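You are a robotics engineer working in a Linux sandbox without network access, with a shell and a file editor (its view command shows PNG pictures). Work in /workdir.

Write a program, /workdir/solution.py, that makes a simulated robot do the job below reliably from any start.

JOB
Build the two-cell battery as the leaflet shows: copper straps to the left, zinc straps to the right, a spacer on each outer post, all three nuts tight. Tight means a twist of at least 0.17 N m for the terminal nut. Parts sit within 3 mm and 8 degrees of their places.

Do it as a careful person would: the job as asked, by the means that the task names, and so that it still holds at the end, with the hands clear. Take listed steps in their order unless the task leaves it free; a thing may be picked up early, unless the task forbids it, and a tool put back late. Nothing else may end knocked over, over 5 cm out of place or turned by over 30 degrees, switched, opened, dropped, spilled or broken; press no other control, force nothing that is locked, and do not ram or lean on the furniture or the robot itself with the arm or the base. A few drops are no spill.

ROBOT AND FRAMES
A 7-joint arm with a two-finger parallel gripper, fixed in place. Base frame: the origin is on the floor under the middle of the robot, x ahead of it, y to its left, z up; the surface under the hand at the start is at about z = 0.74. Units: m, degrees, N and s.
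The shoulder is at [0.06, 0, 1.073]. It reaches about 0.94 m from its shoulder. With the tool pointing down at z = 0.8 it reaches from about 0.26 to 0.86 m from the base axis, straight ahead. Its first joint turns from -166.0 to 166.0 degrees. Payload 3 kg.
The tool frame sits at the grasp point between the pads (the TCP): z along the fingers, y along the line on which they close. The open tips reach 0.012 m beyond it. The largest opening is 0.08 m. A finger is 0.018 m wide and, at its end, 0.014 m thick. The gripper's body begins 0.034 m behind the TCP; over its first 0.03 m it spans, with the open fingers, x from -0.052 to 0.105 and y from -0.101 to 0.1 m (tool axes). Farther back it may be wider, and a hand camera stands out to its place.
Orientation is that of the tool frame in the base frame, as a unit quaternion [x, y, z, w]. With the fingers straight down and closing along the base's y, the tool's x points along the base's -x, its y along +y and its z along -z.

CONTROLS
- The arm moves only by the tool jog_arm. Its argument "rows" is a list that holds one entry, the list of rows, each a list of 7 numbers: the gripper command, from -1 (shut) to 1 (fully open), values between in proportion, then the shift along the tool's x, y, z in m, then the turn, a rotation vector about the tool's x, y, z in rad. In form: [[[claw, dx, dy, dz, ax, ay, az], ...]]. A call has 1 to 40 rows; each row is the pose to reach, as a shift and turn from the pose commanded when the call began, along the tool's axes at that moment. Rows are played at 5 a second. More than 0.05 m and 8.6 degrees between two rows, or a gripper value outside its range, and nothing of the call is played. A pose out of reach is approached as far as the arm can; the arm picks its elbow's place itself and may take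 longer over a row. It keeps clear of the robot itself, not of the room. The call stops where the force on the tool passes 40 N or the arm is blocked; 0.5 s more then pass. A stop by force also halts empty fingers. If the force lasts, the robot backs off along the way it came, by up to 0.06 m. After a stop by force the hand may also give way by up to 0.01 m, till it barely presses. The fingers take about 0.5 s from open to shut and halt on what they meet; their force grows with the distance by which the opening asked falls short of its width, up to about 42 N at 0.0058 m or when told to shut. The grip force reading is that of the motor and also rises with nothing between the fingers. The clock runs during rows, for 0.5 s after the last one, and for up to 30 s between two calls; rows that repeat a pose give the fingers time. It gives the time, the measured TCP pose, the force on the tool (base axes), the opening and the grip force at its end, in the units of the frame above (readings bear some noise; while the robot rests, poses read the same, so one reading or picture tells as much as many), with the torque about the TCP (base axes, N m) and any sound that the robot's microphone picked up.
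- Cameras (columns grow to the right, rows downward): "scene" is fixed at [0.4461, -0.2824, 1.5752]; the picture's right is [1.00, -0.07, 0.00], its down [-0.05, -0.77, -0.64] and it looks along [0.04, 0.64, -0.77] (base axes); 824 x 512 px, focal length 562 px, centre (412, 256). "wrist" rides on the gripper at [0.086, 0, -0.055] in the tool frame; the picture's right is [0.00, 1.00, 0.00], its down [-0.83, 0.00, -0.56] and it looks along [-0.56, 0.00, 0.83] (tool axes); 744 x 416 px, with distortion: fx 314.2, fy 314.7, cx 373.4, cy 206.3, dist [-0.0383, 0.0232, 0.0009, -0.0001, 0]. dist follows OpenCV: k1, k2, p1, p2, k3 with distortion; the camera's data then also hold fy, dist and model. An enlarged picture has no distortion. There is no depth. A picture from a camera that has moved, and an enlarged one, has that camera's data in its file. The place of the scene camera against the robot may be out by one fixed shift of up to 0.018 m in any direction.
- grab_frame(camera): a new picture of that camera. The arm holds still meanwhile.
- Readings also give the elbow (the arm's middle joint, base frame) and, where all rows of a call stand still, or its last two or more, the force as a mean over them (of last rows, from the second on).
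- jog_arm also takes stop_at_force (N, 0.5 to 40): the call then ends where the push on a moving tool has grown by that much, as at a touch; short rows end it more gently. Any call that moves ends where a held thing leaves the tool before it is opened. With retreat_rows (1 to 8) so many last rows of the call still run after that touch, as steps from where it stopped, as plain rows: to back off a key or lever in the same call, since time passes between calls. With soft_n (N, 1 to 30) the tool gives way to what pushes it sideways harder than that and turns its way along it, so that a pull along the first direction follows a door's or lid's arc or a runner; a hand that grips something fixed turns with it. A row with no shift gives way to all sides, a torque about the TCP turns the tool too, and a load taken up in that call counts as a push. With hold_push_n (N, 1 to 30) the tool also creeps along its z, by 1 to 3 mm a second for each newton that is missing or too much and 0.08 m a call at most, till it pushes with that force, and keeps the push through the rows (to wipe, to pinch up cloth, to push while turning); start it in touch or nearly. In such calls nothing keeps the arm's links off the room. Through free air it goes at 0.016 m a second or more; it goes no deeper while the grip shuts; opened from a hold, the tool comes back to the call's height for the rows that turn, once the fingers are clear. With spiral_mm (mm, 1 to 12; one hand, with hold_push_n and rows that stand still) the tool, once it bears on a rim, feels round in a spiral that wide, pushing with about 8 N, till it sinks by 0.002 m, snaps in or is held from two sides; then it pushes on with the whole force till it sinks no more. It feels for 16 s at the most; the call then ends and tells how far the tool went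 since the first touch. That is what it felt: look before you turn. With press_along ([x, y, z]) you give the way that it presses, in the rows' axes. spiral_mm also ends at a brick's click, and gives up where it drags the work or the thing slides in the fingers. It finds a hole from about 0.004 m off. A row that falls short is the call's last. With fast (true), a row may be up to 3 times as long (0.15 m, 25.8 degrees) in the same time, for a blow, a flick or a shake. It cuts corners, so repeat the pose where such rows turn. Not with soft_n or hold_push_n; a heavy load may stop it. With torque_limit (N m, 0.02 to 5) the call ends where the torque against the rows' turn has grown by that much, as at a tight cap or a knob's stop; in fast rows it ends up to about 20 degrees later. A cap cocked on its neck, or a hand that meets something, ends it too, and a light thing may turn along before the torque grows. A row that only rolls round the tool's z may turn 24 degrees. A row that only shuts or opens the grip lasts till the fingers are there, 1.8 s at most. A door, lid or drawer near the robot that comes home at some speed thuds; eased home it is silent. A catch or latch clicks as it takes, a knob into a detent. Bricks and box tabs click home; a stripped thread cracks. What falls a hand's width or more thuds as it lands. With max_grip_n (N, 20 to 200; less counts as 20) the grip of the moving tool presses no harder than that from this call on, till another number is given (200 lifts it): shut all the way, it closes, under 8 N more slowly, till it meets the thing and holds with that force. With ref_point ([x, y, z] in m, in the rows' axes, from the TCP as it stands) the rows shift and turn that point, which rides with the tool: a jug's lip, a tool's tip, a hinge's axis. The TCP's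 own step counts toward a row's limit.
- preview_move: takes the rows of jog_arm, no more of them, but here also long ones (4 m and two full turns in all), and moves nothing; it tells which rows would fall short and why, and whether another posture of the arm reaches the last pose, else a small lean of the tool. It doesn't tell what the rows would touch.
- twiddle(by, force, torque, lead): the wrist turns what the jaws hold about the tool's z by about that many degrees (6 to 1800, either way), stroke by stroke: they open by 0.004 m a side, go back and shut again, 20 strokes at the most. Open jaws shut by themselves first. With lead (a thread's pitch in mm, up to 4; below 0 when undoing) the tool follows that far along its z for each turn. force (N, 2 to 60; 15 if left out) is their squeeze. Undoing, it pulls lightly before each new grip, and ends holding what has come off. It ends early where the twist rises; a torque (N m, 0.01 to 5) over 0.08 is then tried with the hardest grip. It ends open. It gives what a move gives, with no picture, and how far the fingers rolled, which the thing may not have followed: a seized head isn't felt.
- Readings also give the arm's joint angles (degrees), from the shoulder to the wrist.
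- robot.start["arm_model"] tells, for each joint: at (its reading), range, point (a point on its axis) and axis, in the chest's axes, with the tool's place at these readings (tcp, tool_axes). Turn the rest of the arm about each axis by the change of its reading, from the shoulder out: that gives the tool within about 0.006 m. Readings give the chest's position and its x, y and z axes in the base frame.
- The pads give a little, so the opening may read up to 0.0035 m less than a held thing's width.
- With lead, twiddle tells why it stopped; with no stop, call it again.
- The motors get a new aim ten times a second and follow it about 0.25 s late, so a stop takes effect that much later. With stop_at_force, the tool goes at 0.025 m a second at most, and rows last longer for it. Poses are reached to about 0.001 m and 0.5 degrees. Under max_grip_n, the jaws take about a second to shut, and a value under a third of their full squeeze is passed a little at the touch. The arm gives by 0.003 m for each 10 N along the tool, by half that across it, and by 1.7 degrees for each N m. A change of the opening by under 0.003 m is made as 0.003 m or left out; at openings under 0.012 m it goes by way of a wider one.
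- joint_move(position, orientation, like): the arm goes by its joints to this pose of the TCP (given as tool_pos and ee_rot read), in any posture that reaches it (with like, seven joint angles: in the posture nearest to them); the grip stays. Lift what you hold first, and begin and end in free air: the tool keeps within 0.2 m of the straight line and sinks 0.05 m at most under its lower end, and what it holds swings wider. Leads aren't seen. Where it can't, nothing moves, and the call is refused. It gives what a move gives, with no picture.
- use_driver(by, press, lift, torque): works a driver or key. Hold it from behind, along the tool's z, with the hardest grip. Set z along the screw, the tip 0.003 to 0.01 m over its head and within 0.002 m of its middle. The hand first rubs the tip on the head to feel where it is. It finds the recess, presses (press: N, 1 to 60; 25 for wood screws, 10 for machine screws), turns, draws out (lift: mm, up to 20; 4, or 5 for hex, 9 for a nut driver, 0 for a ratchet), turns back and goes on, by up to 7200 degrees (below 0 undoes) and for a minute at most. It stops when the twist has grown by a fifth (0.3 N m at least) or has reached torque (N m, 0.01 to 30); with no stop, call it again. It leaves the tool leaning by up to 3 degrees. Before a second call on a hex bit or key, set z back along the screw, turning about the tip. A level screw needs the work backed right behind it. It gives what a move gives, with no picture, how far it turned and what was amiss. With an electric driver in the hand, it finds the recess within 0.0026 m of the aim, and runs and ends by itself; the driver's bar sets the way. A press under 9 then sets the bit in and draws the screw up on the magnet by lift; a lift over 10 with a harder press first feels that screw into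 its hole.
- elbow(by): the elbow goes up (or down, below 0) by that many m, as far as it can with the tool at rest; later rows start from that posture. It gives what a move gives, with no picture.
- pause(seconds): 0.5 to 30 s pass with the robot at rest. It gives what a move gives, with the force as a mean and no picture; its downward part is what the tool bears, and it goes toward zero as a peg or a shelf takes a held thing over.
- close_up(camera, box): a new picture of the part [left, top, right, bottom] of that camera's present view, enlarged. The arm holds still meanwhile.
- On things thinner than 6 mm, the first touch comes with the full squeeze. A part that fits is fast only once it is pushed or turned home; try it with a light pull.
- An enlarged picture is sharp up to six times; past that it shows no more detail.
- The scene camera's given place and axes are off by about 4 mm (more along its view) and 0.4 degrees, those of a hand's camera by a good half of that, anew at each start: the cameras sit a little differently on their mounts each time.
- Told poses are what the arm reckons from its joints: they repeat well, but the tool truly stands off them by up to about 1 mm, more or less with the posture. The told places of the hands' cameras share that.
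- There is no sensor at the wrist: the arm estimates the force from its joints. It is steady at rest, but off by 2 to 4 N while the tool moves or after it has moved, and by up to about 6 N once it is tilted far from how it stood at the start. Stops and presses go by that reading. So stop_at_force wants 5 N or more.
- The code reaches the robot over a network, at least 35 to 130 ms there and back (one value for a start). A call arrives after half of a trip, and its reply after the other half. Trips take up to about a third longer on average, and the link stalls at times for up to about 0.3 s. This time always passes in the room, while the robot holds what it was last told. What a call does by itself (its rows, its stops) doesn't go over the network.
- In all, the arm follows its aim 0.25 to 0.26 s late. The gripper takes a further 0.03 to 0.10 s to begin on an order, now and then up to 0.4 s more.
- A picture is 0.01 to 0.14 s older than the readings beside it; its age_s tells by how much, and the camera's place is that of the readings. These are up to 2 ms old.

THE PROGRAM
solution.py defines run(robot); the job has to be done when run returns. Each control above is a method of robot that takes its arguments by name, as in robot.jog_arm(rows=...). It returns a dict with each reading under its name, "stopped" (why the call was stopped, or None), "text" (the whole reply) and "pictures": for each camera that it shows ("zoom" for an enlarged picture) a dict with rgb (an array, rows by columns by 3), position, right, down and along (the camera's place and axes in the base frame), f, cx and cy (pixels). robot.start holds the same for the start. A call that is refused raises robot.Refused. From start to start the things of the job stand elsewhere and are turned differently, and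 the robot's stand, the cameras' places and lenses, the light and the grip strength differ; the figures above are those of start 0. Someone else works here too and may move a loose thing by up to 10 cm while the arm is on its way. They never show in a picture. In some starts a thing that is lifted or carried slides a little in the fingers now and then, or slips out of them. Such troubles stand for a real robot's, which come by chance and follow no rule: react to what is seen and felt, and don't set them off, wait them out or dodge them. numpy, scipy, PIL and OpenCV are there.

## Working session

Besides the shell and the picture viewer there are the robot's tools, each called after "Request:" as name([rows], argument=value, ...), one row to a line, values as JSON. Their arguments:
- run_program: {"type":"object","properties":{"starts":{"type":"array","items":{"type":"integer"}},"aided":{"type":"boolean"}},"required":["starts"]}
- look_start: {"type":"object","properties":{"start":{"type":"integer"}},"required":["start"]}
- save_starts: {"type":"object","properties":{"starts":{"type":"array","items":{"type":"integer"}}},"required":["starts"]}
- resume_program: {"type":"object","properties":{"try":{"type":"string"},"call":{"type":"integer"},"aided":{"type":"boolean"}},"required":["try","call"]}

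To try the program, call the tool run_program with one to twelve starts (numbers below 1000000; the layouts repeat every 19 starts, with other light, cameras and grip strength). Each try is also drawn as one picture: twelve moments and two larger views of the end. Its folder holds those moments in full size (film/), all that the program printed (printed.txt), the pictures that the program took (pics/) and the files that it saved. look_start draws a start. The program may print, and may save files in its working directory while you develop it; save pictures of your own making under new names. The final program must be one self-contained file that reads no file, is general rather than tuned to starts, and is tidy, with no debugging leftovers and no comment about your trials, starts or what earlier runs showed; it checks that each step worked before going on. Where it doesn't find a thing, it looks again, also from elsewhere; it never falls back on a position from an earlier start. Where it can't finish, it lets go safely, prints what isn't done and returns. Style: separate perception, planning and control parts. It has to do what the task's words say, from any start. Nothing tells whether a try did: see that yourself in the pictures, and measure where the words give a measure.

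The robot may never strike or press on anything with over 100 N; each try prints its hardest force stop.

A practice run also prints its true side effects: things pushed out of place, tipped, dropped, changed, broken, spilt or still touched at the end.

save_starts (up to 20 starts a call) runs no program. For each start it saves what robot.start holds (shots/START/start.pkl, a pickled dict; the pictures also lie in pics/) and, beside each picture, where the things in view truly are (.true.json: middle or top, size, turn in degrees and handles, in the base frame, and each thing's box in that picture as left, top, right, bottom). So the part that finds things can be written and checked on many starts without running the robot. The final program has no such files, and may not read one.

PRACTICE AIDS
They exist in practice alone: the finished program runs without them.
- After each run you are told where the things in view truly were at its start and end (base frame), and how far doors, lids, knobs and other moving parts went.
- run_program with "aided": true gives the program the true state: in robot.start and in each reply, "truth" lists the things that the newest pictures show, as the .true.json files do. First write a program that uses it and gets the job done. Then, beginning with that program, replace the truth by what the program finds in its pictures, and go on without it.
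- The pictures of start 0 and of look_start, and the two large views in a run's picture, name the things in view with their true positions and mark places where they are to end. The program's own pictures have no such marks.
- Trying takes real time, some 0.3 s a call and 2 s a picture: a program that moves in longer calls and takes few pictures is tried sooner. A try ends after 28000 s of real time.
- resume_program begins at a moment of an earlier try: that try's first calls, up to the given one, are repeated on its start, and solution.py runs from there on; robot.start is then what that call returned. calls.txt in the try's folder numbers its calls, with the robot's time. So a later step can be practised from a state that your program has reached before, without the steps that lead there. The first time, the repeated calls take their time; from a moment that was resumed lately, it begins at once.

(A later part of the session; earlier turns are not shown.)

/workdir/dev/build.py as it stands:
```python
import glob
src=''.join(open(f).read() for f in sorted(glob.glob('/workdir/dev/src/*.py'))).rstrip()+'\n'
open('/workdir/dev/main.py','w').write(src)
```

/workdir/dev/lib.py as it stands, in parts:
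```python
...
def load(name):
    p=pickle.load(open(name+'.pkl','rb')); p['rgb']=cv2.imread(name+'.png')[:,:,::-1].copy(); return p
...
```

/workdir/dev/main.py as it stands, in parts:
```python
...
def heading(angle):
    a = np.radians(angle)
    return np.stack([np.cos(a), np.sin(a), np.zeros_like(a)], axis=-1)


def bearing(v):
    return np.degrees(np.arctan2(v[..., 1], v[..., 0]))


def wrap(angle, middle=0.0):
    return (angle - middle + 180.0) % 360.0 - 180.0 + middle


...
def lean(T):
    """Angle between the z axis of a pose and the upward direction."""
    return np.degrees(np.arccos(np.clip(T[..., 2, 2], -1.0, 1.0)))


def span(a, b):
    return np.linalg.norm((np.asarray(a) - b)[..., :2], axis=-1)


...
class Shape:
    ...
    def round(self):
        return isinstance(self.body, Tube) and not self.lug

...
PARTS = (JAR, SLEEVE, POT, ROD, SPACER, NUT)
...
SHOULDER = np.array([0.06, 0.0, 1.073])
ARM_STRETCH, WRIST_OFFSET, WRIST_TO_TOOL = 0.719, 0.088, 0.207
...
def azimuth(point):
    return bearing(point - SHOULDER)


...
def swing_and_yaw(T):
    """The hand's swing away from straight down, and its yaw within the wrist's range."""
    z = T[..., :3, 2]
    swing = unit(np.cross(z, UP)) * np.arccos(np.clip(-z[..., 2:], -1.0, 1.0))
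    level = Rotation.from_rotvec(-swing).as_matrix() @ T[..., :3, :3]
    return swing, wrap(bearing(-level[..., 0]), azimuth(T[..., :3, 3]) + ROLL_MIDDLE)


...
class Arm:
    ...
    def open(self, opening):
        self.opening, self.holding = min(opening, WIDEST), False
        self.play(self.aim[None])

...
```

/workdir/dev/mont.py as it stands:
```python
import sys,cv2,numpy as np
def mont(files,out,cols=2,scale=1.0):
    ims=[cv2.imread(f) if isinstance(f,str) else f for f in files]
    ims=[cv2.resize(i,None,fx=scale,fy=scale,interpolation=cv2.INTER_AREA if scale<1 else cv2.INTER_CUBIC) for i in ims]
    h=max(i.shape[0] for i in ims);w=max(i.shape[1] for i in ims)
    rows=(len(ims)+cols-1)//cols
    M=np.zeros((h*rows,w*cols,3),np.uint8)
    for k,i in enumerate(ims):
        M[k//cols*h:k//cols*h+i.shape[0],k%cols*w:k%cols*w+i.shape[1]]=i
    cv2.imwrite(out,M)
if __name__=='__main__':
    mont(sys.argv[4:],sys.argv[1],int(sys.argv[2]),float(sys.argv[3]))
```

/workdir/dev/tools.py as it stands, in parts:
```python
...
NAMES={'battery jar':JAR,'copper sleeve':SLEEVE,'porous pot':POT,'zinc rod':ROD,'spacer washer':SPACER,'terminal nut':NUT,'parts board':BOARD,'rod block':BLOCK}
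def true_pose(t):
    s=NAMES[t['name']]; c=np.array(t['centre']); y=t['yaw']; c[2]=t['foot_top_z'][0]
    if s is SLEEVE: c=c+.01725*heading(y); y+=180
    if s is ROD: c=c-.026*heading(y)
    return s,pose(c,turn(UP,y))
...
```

```bash
cd /workdir; cat > /tmp/a1.py <<'E'
import sys; sys.path.insert(0,'/workdir/dev')
from tools import *
import json
for s in (19,21,22,23,25,27,29):
    d=f'/workdir/runs/010_start{s}'
    sc=pickle.load(open(d+'/scene.pkl','rb'))
    tr={}
    for f in sorted(glob.glob(d+'/v*.pkl')):
        for t in pickle.load(open(f,'rb'))['truth']:
            tr[(t['name'],tuple(np.round(t['centre'],2)))]=t
    print('==',s,[l.strip() for l in open(d+'/log.txt') if l.startswith('survey')],sc['size'],len(sc['things']))
    for t in tr.values():
        if t['name'] in NAMES:
            sh,T=true_pose(t)
            c=[(np.linalg.norm(P[:3,3]-T[:3,3]),P) for n,P in sc['things'] if n==sh.name]
            if not c: print('  MISSING',t['name']); continue
            e,P=min(c,key=lambda x:x[0])
            dy=wrap(bearing(P[:3,0])-bearing(T[:3,0])) if not sh.round else 0
            if e>0.0025 or (abs(dy)>4 and sh in PARTS) or lean(P)>1: print('  ',sh.name,(P[:3,3]-T[:3,3])*1000,round(dy,1),round(lean(P),1))
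pv=pickle.load(open('/workdir/runs/010_start19/prev.pkl','rb'))
for T,c,r in pv[:8]: print(round(c,2),r)
E
python /tmp/a1.py
```

```text
== 19 ['survey 120.4989755153656 cpu 27 s, mem 336 MB'] [0.7192 0.9172] 16
   porous pot [-0.8231 -0.9575  2.2506] 0 0.4
   spacer [93.7286 62.0429 -4.3041] 0 0.0
   spacer [59.7286 99.0429 -4.3041] 0 0.0
== 21 ['survey 118.94356274604797 cpu 26 s, mem 355 MB'] [0.7121 0.9066] 17
   porous pot [-0.6764 -0.1767  3.0465] 0 0.1
   spacer [91.7298 44.5113 -4.4959] 0 0.0
   porous pot [-1.3453  0.1708  2.4996] 0 0.1
   spacer [56.7298 79.5113 -4.4959] 0 0.0
== 22 ['survey 129.87260937690735 cpu 24 s, mem 357 MB'] [0.7192 0.9172] 16
   spacer [97.1796 38.4054 -3.0699] 0 0.0
   spacer [61.1796 74.4054 -3.0699] 0 0.0
== 23 ['survey 113.57032418251038 cpu 24 s, mem 333 MB'] [0.7262 0.9172] 17
   porous pot [-0.3932 -0.1491  2.9545] 0 0.2
   spacer [64.7602 69.7762 -4.1164] 0 0.0
   spacer [ 29.7602 104.7762  -4.1164] 0 0.0
== 25 ['survey 128.58080053329468 cpu 23 s, mem 339 MB'] [0.7183 0.918 ] 17
   porous pot [1.429  1.3088 2.5802] 0 0.2
== 27 ['survey 123.67960143089294 cpu 23 s, mem 336 MB'] [0.6273 0.9207] 17
   spacer [39.0402 37.1804 -4.8092] 0 0.0
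   copper sleeve [ 1.6359  2.0624 -0.4166] 0.9 0.3
   spacer [ 8.0402 76.1804 -4.8092] 0 0.0
== 29 ['survey 125.98489165306091 cpu 23 s, mem 345 MB'] [0.7086 0.9242] 17
   zinc rod [2.2401 2.333  0.8389] -0.4 0.2
   porous pot [1.9945 1.0868 2.7433] 0 0.1
   zinc rod [1.4414 2.0065 0.9472] -0.2 0.1
   spacer [2.0612 1.1058 1.8493] 0 0.0
   rod block [1.8495 2.269  1.1214] -89.9 0.1
0.08 {'stopped': None, 'text': 'every row is in reach', 'every row is in reach': '', 'truth': [{'name': 'battery jar', 'centre': [0.373, 0.368, 0.769], 'size': [0.059, 0.059, 0.058], 'yaw': 110.0, 'tilt': 0, 'foot_top_z': [0.74, 0.798]}, {'name': 'copper sleeve', 'centre': [0.436, 0.467, 0.785], 'size': [0.084, 0.049, 0.09], 'yaw': -138.0, 'tilt': 0, 'foot_top_z': [0.74, 0.83]}, {'name': 'porous pot', 'centre': [0.671, 0.38, 0.781], 'size': [0.034, 0.034, 0.082], 'yaw': -132.0, 'tilt': 0, 'foot_top_z': [0.74, 0.822]}, {'name': 'zinc rod', 'centre': [0.751, 0.124, 0.797], 'size': [0.066, 0.018, 0.105], 'yaw': -58.0, 'tilt': 0, 'foot_top_z': [0.745, 0.85]}, {'name': 'spacer washer', 'centre': [0.511, 0.155, 0.758], 'size': [0.02, 0.02, 0.004], 'yaw': -46.0, 'tilt': 0, 'foot_top_z': [0.756, 0.76]}, {'name': 'battery jar', 'centre': [0.354, 0.496, 0.769], 'size': [0.059, 0.059, 0.058], 'yaw': -52.0, 'tilt': 0, 'foot_top_z': [0.74, 0.798]}, {'name': 'copper sleeve', 'centre': [0.387, 0.617, 0.785], 'size': [0.084, 0.049, 0.09], 'yaw': 36.0, 'tilt': 0, 'foot_top_z': [0.74, 0.83]}, {'name': 'porous pot', 'centre': [0.56, 0.009, 0.781], 'size': [0.034, 0.034, 0.082], 'yaw': 111.0, 'tilt': 0, 'foot_top_z': [0.74, 0.822]}, {'name': 'zinc rod', 'centre': [0.795, 0.152, 0.797], 'size': [0.066, 0.018, 0.105], 'yaw': -58.0, 'tilt': 0, 'foot_top_z': [0.745, 0.85]}, {'name': 'spacer washer', 'centre': [0.545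, 0.118, 0.758], 'size': [0.02, 0.02, 0.004], 'yaw': -46.0, 'tilt': 0, 'foot_top_z': [0.756, 0.76]}, {'name': 'terminal nut', 'centre': [0.451, 0.306, 0.747], 'size': [0.023, 0.023, 0.014], 'yaw': 159.0, 'tilt': 0, 'foot_top_z': [0.74, 0.754]}, {'name': 'terminal nut', 'centre': [0.33, 0.309, 0.747], 'size': [0.023, 0.023, 0.014], 'yaw': 9.0, 'tilt': 0, 'foot_top_z': [0.74, 0.754]}, {'name': 'terminal nut', 'centre': [0.503, 0.24, 0.747], 'size': [0.023, 0.023, 0.014], 'yaw': 42.0, 'tilt': 0, 'foot_top_z': [0.74, 0.754]}, {'name': 'parts board', 'centre': [0.476, 0.191, 0.748], 'size': [0.25, 0.048, 0.016], 'yaw': -46.0, 'tilt': 0, 'foot_top_z': [0.74, 0.756]}, {'name': 'leaflet', 'centre': [0.721, 0.583, 0.873], 'size': [0.42, 0.193, 0.265], 'yaw': -59.0, 'tilt': 0, 'foot_top_z': [0.74, 1.005]}, {'name': 'rod block', 'centre': [0.772, 0.139, 0.76], 'size': [0.1, 0.1, 0.04], 'yaw': -58.0, 'tilt': 0, 'foot_top_z': [0.74, 0.78]}]}
inf {'stopped': None, 'text': 'would fall short: row 10, 11 (row 10: the arm is stretched; short by 0.016 m and 2.0 degrees; no clear posture reaches the last pose from here; it does with the tool turned by [-9.0, -28.0, -7.0] degrees about the base axes)', 'would fall short': 'row 10, 11 (row 10: the arm is stretched; short by 0.016 m and 2.0 degrees; no clear posture reaches the last pose from here; it does with the tool turned by [-9.0, -28.0, -7.0] degrees about the base axes)', 'truth': [{'name': 'battery jar', 'centre': [0.373, 0.368, 0.769], 'size': [0.059, 0.059, 0.058], 'yaw': 110.0, 'tilt': 0, 'foot_top_z': [0.74, 0.798]}, {'name': 'copper sleeve', 'centre': [0.436, 0.467, 0.785], 'size': [0.084, 0.049, 0.09], 'yaw': -138.0, 'tilt': 0, 'foot_top_z': [0.74, 0.83]}, {'name': 'porous pot', 'centre': [0.671, 0.38, 0.781], 'size': [0.034, 0.034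, 0.082], 'yaw': -132.0, 'tilt': 0, 'foot_top_z': [0.74, 0.822]}, {'name': 'zinc rod', 'centre': [0.751, 0.124, 0.797], 'size': [0.066, 0.018, 0.105], 'yaw': -58.0, 'tilt': 0, 'foot_top_z': [0.745, 0.85]}, {'name': 'spacer washer', 'centre': [0.511, 0.155, 0.758], 'size': [0.02, 0.02, 0.004], 'yaw': -46.0, 'tilt': 0, 'foot_top_z': [0.756, 0.76]}, {'name': 'battery jar', 'centre': [0.354, 0.496, 0.769], 'size': [0.059, 0.059, 0.058], 'yaw': -52.0, 'tilt': 0, 'foot_top_z': [0.74, 0.798]}, {'name': 'copper sleeve', 'centre': [0.387, 0.617, 0.785], 'size': [0.084, 0.049, 0.09], 'yaw': 36.0, 'tilt': 0, 'foot_top_z': [0.74, 0.83]}, {'name': 'porous pot', 'centre': [0.56, 0.009, 0.781], 'size': [0.034, 0.034, 0.082], 'yaw': 111.0, 'tilt': 0, 'foot_top_z': [0.74, 0.822]}, {'name': 'zinc rod', 'centre': [0.795, 0.152, 0.797], 'size': [0.066, 0.018, 0.105], 'yaw': -58.0, 'tilt': 0, 'foot_top_z': [0.745, 0.85]}, {'name': 'spacer washer', 'centre': [0.545, 0.118, 0.758], 'size': [0.02, 0.02, 0.004], 'yaw': -46.0, 'tilt': 0, 'foot_top_z': [0.756, 0.76]}, {'name': 'terminal nut', 'centre': [0.451, 0.306, 0.747], 'size': [0.023, 0.023, 0.014], 'yaw': 159.0, 'tilt': 0, 'foot_top_z': [0.74, 0.754]}, {'name': 'terminal nut', 'centre': [0.33, 0.309, 0.747], 'size': [0.023, 0.023, 0.014], 'yaw': 9.0, 'tilt': 0, 'foot_top_z': [0.74, 0.754]}, {'name': 'terminal nut', 'centre': [0.503, 0.24, 0.747], 'size': [0.023, 0.023, 0.014], 'yaw': 42.0, 'tilt': 0, 'foot_top_z': [0.74, 0.754]}, {'name': 'parts board', 'centre': [0.476, 0.191, 0.748], 'size': [0.25, 0.048, 0.016], 'yaw': -46.0, 'tilt': 0, 'foot_top_z': [0.74, 0.756]}, {'name': 'leaflet', 'centre': [0.721, 0.583, 0.873], 'size': [0.42, 0.193, 0.265], 'yaw': -59.0, 'tilt': 0, 'foot_top_z': [0.74, 1.005]}, {'name': 'rod block', 'centre': [0.772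, 0.139, 0.76], 'size': [0.1, 0.1, 0.04], 'yaw': -58.0, 'tilt': 0, 'foot_top_z': [0.74, 0.78]}]}
0.0 {'stopped': None, 'text': 'every row is in reach', 'every row is in reach': '', 'truth': [{'name': 'battery jar', 'centre': [0.373, 0.368, 0.769], 'size': [0.059, 0.059, 0.058], 'yaw': 110.0, 'tilt': 0, 'foot_top_z': [0.74, 0.798]}, {'name': 'copper sleeve', 'centre': [0.436, 0.467, 0.785], 'size': [0.084, 0.049, 0.09], 'yaw': -138.0, 'tilt': 0, 'foot_top_z': [0.74, 0.83]}, {'name': 'porous pot', 'centre': [0.671, 0.38, 0.781], 'size': [0.034, 0.034, 0.082], 'yaw': -132.0, 'tilt': 0, 'foot_top_z': [0.74, 0.822]}, {'name': 'zinc rod', 'centre': [0.751, 0.124, 0.797], 'size': [0.066, 0.018, 0.105], 'yaw': -58.0, 'tilt': 0, 'foot_top_z': [0.745, 0.85]}, {'name': 'spacer washer', 'centre': [0.511, 0.155, 0.758], 'size': [0.02, 0.02, 0.004], 'yaw': -46.0, 'tilt': 0, 'foot_top_z': [0.756, 0.76]}, {'name': 'battery jar', 'centre': [0.354, 0.496, 0.769], 'size': [0.059, 0.059, 0.058], 'yaw': -52.0, 'tilt': 0, 'foot_top_z': [0.74, 0.798]}, {'name': 'copper sleeve', 'centre': [0.387, 0.617, 0.785], 'size': [0.084, 0.049, 0.09], 'yaw': 36.0, 'tilt': 0, 'foot_top_z': [0.74, 0.83]}, {'name': 'porous pot', 'centre': [0.56, 0.009, 0.781], 'size': [0.034, 0.034, 0.082], 'yaw': 111.0, 'tilt': 0, 'foot_top_z': [0.74, 0.822]}, {'name': 'zinc rod', 'centre': [0.795, 0.152, 0.797], 'size': [0.066, 0.018, 0.105], 'yaw': -58.0, 'tilt': 0, 'foot_top_z': [0.745, 0.85]}, {'name': 'spacer washer', 'centre': [0.545, 0.118, 0.758], 'size': [0.02, 0.02, 0.004], 'yaw': -46.0, 'tilt': 0, 'foot_top_z': [0.756, 0.76]}, {'name': 'terminal nut', 'centre': [0.451, 0.306, 0.747], 'size': [0.023, 0.023, 0.014], 'yaw': 159.0, 'tilt': 0, 'foot_top_z': [0.74, 0.754]}, {'name': 'terminal nut', 'centre': [0.33, 0.309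, 0.747], 'size': [0.023, 0.023, 0.014], 'yaw': 9.0, 'tilt': 0, 'foot_top_z': [0.74, 0.754]}, {'name': 'terminal nut', 'centre': [0.503, 0.24, 0.747], 'size': [0.023, 0.023, 0.014], 'yaw': 42.0, 'tilt': 0, 'foot_top_z': [0.74, 0.754]}, {'name': 'parts board', 'centre': [0.476, 0.191, 0.748], 'size': [0.25, 0.048, 0.016], 'yaw': -46.0, 'tilt': 0, 'foot_top_z': [0.74, 0.756]}, {'name': 'leaflet', 'centre': [0.721, 0.583, 0.873], 'size': [0.42, 0.193, 0.265], 'yaw': -59.0, 'tilt': 0, 'foot_top_z': [0.74, 1.005]}, {'name': 'rod block', 'centre': [0.772, 0.139, 0.76], 'size': [0.1, 0.1, 0.04], 'yaw': -58.0, 'tilt': 0, 'foot_top_z': [0.74, 0.78]}]}
0.97 {'stopped': None, 'text': 'every row is in reach', 'every row is in reach': '', 'truth': [{'name': 'battery jar', 'centre': [0.373, 0.368, 0.769], 'size': [0.059, 0.059, 0.058], 'yaw': 110.0, 'tilt': 0, 'foot_top_z': [0.74, 0.798]}, {'name': 'copper sleeve', 'centre': [0.436, 0.467, 0.785], 'size': [0.084, 0.049, 0.09], 'yaw': -138.0, 'tilt': 0, 'foot_top_z': [0.74, 0.83]}, {'name': 'porous pot', 'centre': [0.671, 0.38, 0.781], 'size': [0.034, 0.034, 0.082], 'yaw': -132.0, 'tilt': 0, 'foot_top_z': [0.74, 0.822]}, {'name': 'zinc rod', 'centre': [0.751, 0.124, 0.797], 'size': [0.066, 0.018, 0.105], 'yaw': -58.0, 'tilt': 0, 'foot_top_z': [0.745, 0.85]}, {'name': 'spacer washer', 'centre': [0.511, 0.155, 0.758], 'size': [0.02, 0.02, 0.004], 'yaw': -46.0, 'tilt': 0, 'foot_top_z': [0.756, 0.76]}, {'name': 'battery jar', 'centre': [0.354, 0.496, 0.769], 'size': [0.059, 0.059, 0.058], 'yaw': -52.0, 'tilt': 0, 'foot_top_z': [0.74, 0.798]}, {'name': 'copper sleeve', 'centre': [0.387, 0.617, 0.785], 'size': [0.084, 0.049, 0.09], 'yaw': 36.0, 'tilt': 0, 'foot_top_z': [0.74, 0.83]}, {'name': 'porous pot', 'centre': [0.56, 0.009, 0.781], 'size':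 [0.034, 0.034, 0.082], 'yaw': 111.0, 'tilt': 0, 'foot_top_z': [0.74, 0.822]}, {'name': 'zinc rod', 'centre': [0.795, 0.152, 0.797], 'size': [0.066, 0.018, 0.105], 'yaw': -58.0, 'tilt': 0, 'foot_top_z': [0.745, 0.85]}, {'name': 'spacer washer', 'centre': [0.545, 0.118, 0.758], 'size': [0.02, 0.02, 0.004], 'yaw': -46.0, 'tilt': 0, 'foot_top_z': [0.756, 0.76]}, {'name': 'terminal nut', 'centre': [0.451, 0.306, 0.747], 'size': [0.023, 0.023, 0.014], 'yaw': 159.0, 'tilt': 0, 'foot_top_z': [0.74, 0.754]}, {'name': 'terminal nut', 'centre': [0.33, 0.309, 0.747], 'size': [0.023, 0.023, 0.014], 'yaw': 9.0, 'tilt': 0, 'foot_top_z': [0.74, 0.754]}, {'name': 'terminal nut', 'centre': [0.503, 0.24, 0.747], 'size': [0.023, 0.023, 0.014], 'yaw': 42.0, 'tilt': 0, 'foot_top_z': [0.74, 0.754]}, {'name': 'parts board', 'centre': [0.476, 0.191, 0.748], 'size': [0.25, 0.048, 0.016], 'yaw': -46.0, 'tilt': 0, 'foot_top_z': [0.74, 0.756]}, {'name': 'leaflet', 'centre': [0.721, 0.583, 0.873], 'size': [0.42, 0.193, 0.265], 'yaw': -59.0, 'tilt': 0, 'foot_top_z': [0.74, 1.005]}, {'name': 'rod block', 'centre': [0.772, 0.139, 0.76], 'size': [0.1, 0.1, 0.04], 'yaw': -58.0, 'tilt': 0, 'foot_top_z': [0.74, 0.78]}]}
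0.04 {'stopped': None, 'text': 'every row is in reach', 'every row is in reach': '', 'truth': [{'name': 'battery jar', 'centre': [0.373, 0.368, 0.769], 'size': [0.059, 0.059, 0.058], 'yaw': 110.0, 'tilt': 0, 'foot_top_z': [0.74, 0.798]}, {'name': 'copper sleeve', 'centre': [0.436, 0.467, 0.785], 'size': [0.084, 0.049, 0.09], 'yaw': -138.0, 'tilt': 0, 'foot_top_z': [0.74, 0.83]}, {'name': 'porous pot', 'centre': [0.671, 0.38, 0.781], 'size': [0.034, 0.034, 0.082], 'yaw': -132.0, 'tilt': 0, 'foot_top_z': [0.74, 0.822]}, {'name': 'zinc rod', 'centre': [0.751, 0.124, 0.797], 'size': [0.066, 0.018, 0.105], 'yaw': -58.0, 'tilt': 0, 'foot_top_z': [0.745, 0.85]}, {'name': 'spacer washer', 'centre': [0.511, 0.155, 0.758], 'size': [0.02, 0.02, 0.004], 'yaw': -46.0, 'tilt': 0, 'foot_top_z': [0.756, 0.76]}, {'name': 'battery jar', 'centre': [0.354, 0.496, 0.769], 'size': [0.059, 0.059, 0.058], 'yaw': -52.0, 'tilt': 0, 'foot_top_z': [0.74, 0.798]}, {'name': 'copper sleeve', 'centre': [0.387, 0.617, 0.785], 'size': [0.084, 0.049, 0.09], 'yaw': 36.0, 'tilt': 0, 'foot_top_z': [0.74, 0.83]}, {'name': 'porous pot', 'centre': [0.56, 0.009, 0.781], 'size': [0.034, 0.034, 0.082], 'yaw': 111.0, 'tilt': 0, 'foot_top_z': [0.74, 0.822]}, {'name': 'zinc rod', 'centre': [0.795, 0.152, 0.797], 'size': [0.066, 0.018, 0.105], 'yaw': -58.0, 'tilt': 0, 'foot_top_z': [0.745, 0.85]}, {'name': 'spacer washer', 'centre': [0.545, 0.118, 0.758], 'size': [0.02, 0.02, 0.004], 'yaw': -46.0, 'tilt': 0, 'foot_top_z': [0.756, 0.76]}, {'name': 'terminal nut', 'centre': [0.451, 0.306, 0.747], 'size': [0.023, 0.023, 0.014], 'yaw': 159.0, 'tilt': 0, 'foot_top_z': [0.74, 0.754]}, {'name': 'terminal nut', 'centre': [0.33, 0.309, 0.747], 'size': [0.023, 0.023, 0.014], 'yaw': 9.0, 'tilt': 0, 'foot_top_z': [0.74, 0.754]},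 {'name': 'terminal nut', 'centre': [0.503, 0.24, 0.747], 'size': [0.023, 0.023, 0.014], 'yaw': 42.0, 'tilt': 0, 'foot_top_z': [0.74, 0.754]}, {'name': 'parts board', 'centre': [0.476, 0.191, 0.748], 'size': [0.25, 0.048, 0.016], 'yaw': -46.0, 'tilt': 0, 'foot_top_z': [0.74, 0.756]}, {'name': 'leaflet', 'centre': [0.721, 0.583, 0.873], 'size': [0.42, 0.193, 0.265], 'yaw': -59.0, 'tilt': 0, 'foot_top_z': [0.74, 1.005]}, {'name': 'rod block', 'centre': [0.772, 0.139, 0.76], 'size': [0.1, 0.1, 0.04], 'yaw': -58.0, 'tilt': 0, 'foot_top_z': [0.74, 0.78]}]}
inf {'stopped': None, 'text': 'would fall short: row 11 (row 11: the arm is stretched; short by 0.015 m and 1.0 degrees; no clear posture reaches the last pose from here)', 'would fall short': 'row 11 (row 11: the arm is stretched; short by 0.015 m and 1.0 degrees; no clear posture reaches the last pose from here)', 'truth': [{'name': 'battery jar', 'centre': [0.373, 0.368, 0.769], 'size': [0.059, 0.059, 0.058], 'yaw': 110.0, 'tilt': 0, 'foot_top_z': [0.74, 0.798]}, {'name': 'copper sleeve', 'centre': [0.436, 0.467, 0.785], 'size': [0.084, 0.049, 0.09], 'yaw': -138.0, 'tilt': 0, 'foot_top_z': [0.74, 0.83]}, {'name': 'porous pot', 'centre': [0.671, 0.38, 0.781], 'size': [0.034, 0.034, 0.082], 'yaw': -132.0, 'tilt': 0, 'foot_top_z': [0.74, 0.822]}, {'name': 'zinc rod', 'centre': [0.751, 0.124, 0.797], 'size': [0.066, 0.018, 0.105], 'yaw': -58.0, 'tilt': 0, 'foot_top_z': [0.745, 0.85]}, {'name': 'spacer washer', 'centre': [0.511, 0.155, 0.758], 'size': [0.02, 0.02, 0.004], 'yaw': -46.0, 'tilt': 0, 'foot_top_z': [0.756, 0.76]}, {'name': 'battery jar', 'centre': [0.354, 0.496, 0.769], 'size': [0.059, 0.059, 0.058], 'yaw': -52.0, 'tilt': 0, 'foot_top_z': [0.74, 0.798]}, {'name': 'copper sleeve', 'centre': [0.387, 0.617, 0.785], 'size':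 [0.084, 0.049, 0.09], 'yaw': 36.0, 'tilt': 0, 'foot_top_z': [0.74, 0.83]}, {'name': 'porous pot', 'centre': [0.56, 0.009, 0.781], 'size': [0.034, 0.034, 0.082], 'yaw': 111.0, 'tilt': 0, 'foot_top_z': [0.74, 0.822]}, {'name': 'zinc rod', 'centre': [0.795, 0.152, 0.797], 'size': [0.066, 0.018, 0.105], 'yaw': -58.0, 'tilt': 0, 'foot_top_z': [0.745, 0.85]}, {'name': 'spacer washer', 'centre': [0.545, 0.118, 0.758], 'size': [0.02, 0.02, 0.004], 'yaw': -46.0, 'tilt': 0, 'foot_top_z': [0.756, 0.76]}, {'name': 'terminal nut', 'centre': [0.451, 0.306, 0.747], 'size': [0.023, 0.023, 0.014], 'yaw': 159.0, 'tilt': 0, 'foot_top_z': [0.74, 0.754]}, {'name': 'terminal nut', 'centre': [0.33, 0.309, 0.747], 'size': [0.023, 0.023, 0.014], 'yaw': 9.0, 'tilt': 0, 'foot_top_z': [0.74, 0.754]}, {'name': 'terminal nut', 'centre': [0.503, 0.24, 0.747], 'size': [0.023, 0.023, 0.014], 'yaw': 42.0, 'tilt': 0, 'foot_top_z': [0.74, 0.754]}, {'name': 'parts board', 'centre': [0.476, 0.191, 0.748], 'size': [0.25, 0.048, 0.016], 'yaw': -46.0, 'tilt': 0, 'foot_top_z': [0.74, 0.756]}, {'name': 'leaflet', 'centre': [0.721, 0.583, 0.873], 'size': [0.42, 0.193, 0.265], 'yaw': -59.0, 'tilt': 0, 'foot_top_z': [0.74, 1.005]}, {'name': 'rod block', 'centre': [0.772, 0.139, 0.76], 'size': [0.1, 0.1, 0.04], 'yaw': -58.0, 'tilt': 0, 'foot_top_z': [0.74, 0.78]}]}
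0.28 {'stopped': None, 'text': 'every row is in reach', 'every row is in reach': '', 'truth': [{'name': 'battery jar', 'centre': [0.373, 0.368, 0.769], 'size': [0.059, 0.059, 0.058], 'yaw': 110.0, 'tilt': 0, 'foot_top_z': [0.74, 0.798]}, {'name': 'copper sleeve', 'centre': [0.436, 0.467, 0.785], 'size': [0.084, 0.049, 0.09], 'yaw': -138.0, 'tilt': 0, 'foot_top_z': [0.74, 0.83]}, {'name': 'porous pot', 'centre': [0.671, 0.38, 0.781], 'size': [0.034, 0.034, 0.082], 'yaw': -132.0, 'tilt': 0, 'foot_top_z': [0.74, 0.822]}, {'name': 'zinc rod', 'centre': [0.751, 0.124, 0.797], 'size': [0.066, 0.018, 0.105], 'yaw': -58.0, 'tilt': 0, 'foot_top_z': [0.745, 0.85]}, {'name': 'spacer washer', 'centre': [0.511, 0.155, 0.758], 'size': [0.02, 0.02, 0.004], 'yaw': -46.0, 'tilt': 0, 'foot_top_z': [0.756, 0.76]}, {'name': 'battery jar', 'centre': [0.354, 0.496, 0.769], 'size': [0.059, 0.059, 0.058], 'yaw': -52.0, 'tilt': 0, 'foot_top_z': [0.74, 0.798]}, {'name': 'copper sleeve', 'centre': [0.387, 0.617, 0.785], 'size': [0.084, 0.049, 0.09], 'yaw': 36.0, 'tilt': 0, 'foot_top_z': [0.74, 0.83]}, {'name': 'porous pot', 'centre': [0.56, 0.009, 0.781], 'size': [0.034, 0.034, 0.082], 'yaw': 111.0, 'tilt': 0, 'foot_top_z': [0.74, 0.822]}, {'name': 'zinc rod', 'centre': [0.795, 0.152, 0.797], 'size': [0.066, 0.018, 0.105], 'yaw': -58.0, 'tilt': 0, 'foot_top_z': [0.745, 0.85]}, {'name': 'spacer washer', 'centre': [0.545, 0.118, 0.758], 'size': [0.02, 0.02, 0.004], 'yaw': -46.0, 'tilt': 0, 'foot_top_z': [0.756, 0.76]}, {'name': 'terminal nut', 'centre': [0.451, 0.306, 0.747], 'size': [0.023, 0.023, 0.014], 'yaw': 159.0, 'tilt': 0, 'foot_top_z': [0.74, 0.754]}, {'name': 'terminal nut', 'centre': [0.33, 0.309, 0.747], 'size': [0.023, 0.023, 0.014], 'yaw': 9.0, 'tilt': 0, 'foot_top_z': [0.74, 0.754]},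 {'name': 'terminal nut', 'centre': [0.503, 0.24, 0.747], 'size': [0.023, 0.023, 0.014], 'yaw': 42.0, 'tilt': 0, 'foot_top_z': [0.74, 0.754]}, {'name': 'parts board', 'centre': [0.476, 0.191, 0.748], 'size': [0.25, 0.048, 0.016], 'yaw': -46.0, 'tilt': 0, 'foot_top_z': [0.74, 0.756]}, {'name': 'leaflet', 'centre': [0.721, 0.583, 0.873], 'size': [0.42, 0.193, 0.265], 'yaw': -59.0, 'tilt': 0, 'foot_top_z': [0.74, 1.005]}, {'name': 'rod block', 'centre': [0.772, 0.139, 0.76], 'size': [0.1, 0.1, 0.04], 'yaw': -58.0, 'tilt': 0, 'foot_top_z': [0.74, 0.78]}]}
inf {'stopped': None, 'text': 'would fall short: row 11 (row 11: the arm is stretched; short by 0.022 m and 6.0 degrees; no clear posture reaches the last pose from here; it does with the tool turned by [30.0, 0.0, 1.0] degrees about the base axes)', 'would fall short': 'row 11 (row 11: the arm is stretched; short by 0.022 m and 6.0 degrees; no clear posture reaches the last pose from here; it does with the tool turned by [30.0, 0.0, 1.0] degrees about the base axes)', 'truth': [{'name': 'battery jar', 'centre': [0.373, 0.368, 0.769], 'size': [0.059, 0.059, 0.058], 'yaw': 110.0, 'tilt': 0, 'foot_top_z': [0.74, 0.798]}, {'name': 'copper sleeve', 'centre': [0.436, 0.467, 0.785], 'size': [0.084, 0.049, 0.09], 'yaw': -138.0, 'tilt': 0, 'foot_top_z': [0.74, 0.83]}, {'name': 'porous pot', 'centre': [0.671, 0.38, 0.781], 'size': [0.034, 0.034, 0.082], 'yaw': -132.0, 'tilt': 0, 'foot_top_z': [0.74, 0.822]}, {'name': 'zinc rod', 'centre': [0.751, 0.124, 0.797], 'size': [0.066, 0.018, 0.105], 'yaw': -58.0, 'tilt': 0, 'foot_top_z': [0.745, 0.85]}, {'name': 'spacer washer', 'centre': [0.511, 0.155, 0.758], 'size': [0.02, 0.02, 0.004], 'yaw': -46.0, 'tilt': 0, 'foot_top_z': [0.756, 0.76]}, {'name': 'battery jar', 'centre': [0.354, 0.496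, 0.769], 'size': [0.059, 0.059, 0.058], 'yaw': -52.0, 'tilt': 0, 'foot_top_z': [0.74, 0.798]}, {'name': 'copper sleeve', 'centre': [0.387, 0.617, 0.785], 'size': [0.084, 0.049, 0.09], 'yaw': 36.0, 'tilt': 0, 'foot_top_z': [0.74, 0.83]}, {'name': 'porous pot', 'centre': [0.56, 0.009, 0.781], 'size': [0.034, 0.034, 0.082], 'yaw': 111.0, 'tilt': 0, 'foot_top_z': [0.74, 0.822]}, {'name': 'zinc rod', 'centre': [0.795, 0.152, 0.797], 'size': [0.066, 0.018, 0.105], 'yaw': -58.0, 'tilt': 0, 'foot_top_z': [0.745, 0.85]}, {'name': 'spacer washer', 'centre': [0.545, 0.118, 0.758], 'size': [0.02, 0.02, 0.004], 'yaw': -46.0, 'tilt': 0, 'foot_top_z': [0.756, 0.76]}, {'name': 'terminal nut', 'centre': [0.451, 0.306, 0.747], 'size': [0.023, 0.023, 0.014], 'yaw': 159.0, 'tilt': 0, 'foot_top_z': [0.74, 0.754]}, {'name': 'terminal nut', 'centre': [0.33, 0.309, 0.747], 'size': [0.023, 0.023, 0.014], 'yaw': 9.0, 'tilt': 0, 'foot_top_z': [0.74, 0.754]}, {'name': 'terminal nut', 'centre': [0.503, 0.24, 0.747], 'size': [0.023, 0.023, 0.014], 'yaw': 42.0, 'tilt': 0, 'foot_top_z': [0.74, 0.754]}, {'name': 'parts board', 'centre': [0.476, 0.191, 0.748], 'size': [0.25, 0.048, 0.016], 'yaw': -46.0, 'tilt': 0, 'foot_top_z': [0.74, 0.756]}, {'name': 'leaflet', 'centre': [0.721, 0.583, 0.873], 'size': [0.42, 0.193, 0.265], 'yaw': -59.0, 'tilt': 0, 'foot_top_z': [0.74, 1.005]}, {'name': 'rod block', 'centre': [0.772, 0.139, 0.76], 'size': [0.1, 0.1, 0.04], 'yaw': -58.0, 'tilt': 0, 'foot_top_z': [0.74, 0.78]}]}
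```

```bash
cd /workdir; cat > /tmp/a2.py <<'E'
import sys; sys.path.insert(0,'/workdir/dev')
from tools import *
import re,collections
n=collections.Counter()
for s in (19,21,22,23,25,27,29):
    for T,c,r in pickle.load(open(f'/workdir/runs/010_start{s}/prev.pkl','rb')):
        ok='every row' in r['text']
        z, place = T[:3, 2], T[:3, 3]
        flange = place - WRIST_TO_TOOL * z - SHOULDER
        axial = (flange * z).sum(); radial = np.linalg.norm(flange - axial * z)
        spare = ARM_STRETCH - np.hypot(axial, radial - WRIST_OFFSET)
        roll=swing_and_yaw(T[None])[1][0]-azimuth(place)
        n[(ok,np.isfinite(c))]+=1
        if ok!=np.isfinite(c) or abs(spare)<0.012: print(s,ok,round(c,1),'spare %.3f roll %.0f tilt %.0f r %.2f out %.2f'%(spare,roll,180-lean(T),span(place,SHOULDER),z@heading(azimuth(place))),r['text'][18:130])
print(n)
E
python /tmp/a2.py; python dev/mont.py /tmp/m.png 2 1 runs/010_start19/v00{1,2,7,8}.png
```

```text
19 False inf spare -0.011 roll 153 tilt 15 r 0.86 out 0.26 row 11 (row 11: the arm is stretched; short by 0.015 m and 1.0 degrees; no clear posture reaches the last pose f
19 False 3.3 spare 0.108 roll -87 tilt 55 r 0.56 out -0.50 row 10, 11 (row 10: joint 2, 7 at its end (1 is at the shoulder); short by 0.005 m and 49.0 degrees; another pos
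21 False inf spare -0.005 roll 5 tilt 27 r 0.87 out 0.33 row 11 (row 11: the arm is stretched; short by 0.006 m and 1.0 degrees; no clear posture reaches the last pose f
21 True inf spare 0.468 roll 200 tilt 39 r 0.41 out 0.54 ach
21 False inf spare -0.010 roll -82 tilt 27 r 0.87 out 0.31 row 11 (row 11: the arm is stretched; short by 0.011 m and 3.0 degrees; no clear posture reaches the last pose f
21 True inf spare 0.310 roll -113 tilt 37 r 0.40 out -0.35 ach
21 True 2.4 spare 0.007 roll -45 tilt 38 r 0.70 out -0.38 ach
22 False 1.1 spare 0.074 roll -78 tilt 32 r 0.69 out -0.15 row 11 (row 11: joint 2, 7 at its end (1 is at the shoulder); short by 0.005 m and 47.0 degrees; another posture
22 False 0.9 spare 0.154 roll -83 tilt 29 r 0.58 out -0.30 row 11 (row 11: joint 7 at its end (1 is at the shoulder); short by 0.002 m and 23.0 degrees; another posture of
22 False inf spare -0.008 roll 109 tilt 44 r 0.92 out 0.70 row 11 (row 11: the arm is stretched; short by 0.008 m and 1.0 degrees; no clear posture reaches the last pose f
22 True 3.6 spare 0.009 roll 5 tilt 52 r 0.89 out 0.77 ach
22 False inf spare -0.009 roll 173 tilt 53 r 0.66 out -0.55 row 11 (row 11: the arm is stretched; short by 0.008 m and 2.0 degrees; no clear posture reaches the last pose f
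23 False inf spare 0.011 roll -110 tilt 29 r 0.69 out -0.48 row 9, 10, 11 (row 9: joint 2, 7 at its end (1 is at the shoulder); short by 0.004 m and 48.0 degrees; another p
23 False inf spare -0.005 roll -79 tilt 32 r 0.89 out 0.50 row 10, 11 (row 10: the arm is stretched; short by 0.037 m and 263.0 degrees; no clear posture reaches the last 
23 True 4.3 spare 0.007 roll -97 tilt 53 r 0.71 out -0.29 ach
25 False 0.6 spare 0.329 roll -82 tilt 23 r 0.40 out -0.33 row 11 (row 11: joint 2, 7 at its end (1 is at the shoulder); short by 0.001 m and 12.0 degrees; another posture
25 True inf spare 0.397 roll -111 tilt 36 r 0.47 out 0.43 ach
25 False 2.5 spare 0.439 roll 80 tilt 48 r 0.44 out 0.73 row 11 (row 11: the arm would meet the robot's body; short by 0.013 m and 2.0 degrees; another posture of the ar
25 False 2.9 spare 0.078 roll -86 tilt 51 r 0.68 out -0.11 row 11 (row 11: joint 2, 7 at its end (1 is at the shoulder); short by 0.005 m and 43.0 degrees; another posture
27 True inf spare 0.167 roll 203 tilt 32 r 0.73 out 0.50 ach
27 False 1.0 spare 0.434 roll -101 tilt 16 r 0.36 out -0.01 row 11 (row 11: joint 7 at its end (1 is at the shoulder); short by 0.001 m and 8.0 degrees; another posture of 
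27 True 1.7 spare 0.003 roll 16 tilt 15 r 0.75 out -0.24 ach
27 False 0.3 spare 0.404 roll -81 tilt 17 r 0.35 out -0.20 row 10, 11 (row 10: joint 2, 7 at its end (1 is at the shoulder); short by 0.005 m and 37.0 degrees; another pos
27 False 2.7 spare 0.081 roll -69 tilt 49 r 0.84 out 0.74 row 11 (row 11: joint 7 at its end (1 is at the shoulder); short by 0.002 m and 21.0 degrees; another posture of
27 True inf spare 0.161 roll 203 tilt 36 r 0.51 out -0.57 ach
27 False 0.3 spare 0.281 roll -86 tilt 16 r 0.57 out 0.28 row 10, 11 (row 10: joint 7 at its end (1 is at the shoulder); short by 0.003 m and 25.0 degrees; another postur
29 False 2.9 spare 0.351 roll -99 tilt 46 r 0.35 out -0.32 row 9, 10 (row 9: joint 2, 7 at its end (1 is at the shoulder); short by 0.003 m and 16.0 degrees; another postu
29 False inf spare -0.011 roll 196 tilt 30 r 0.89 out 0.46 row 11 (row 11: the arm is stretched; short by 0.013 m and 3.0 degrees; no clear posture reaches the last pose f
29 True inf spare 0.130 roll 202 tilt 9 r 0.68 out 0.03 ach
Counter({(True, np.True_): 236, (False, np.False_): 27, (False, np.True_): 11, (True, np.False_): 6})
```

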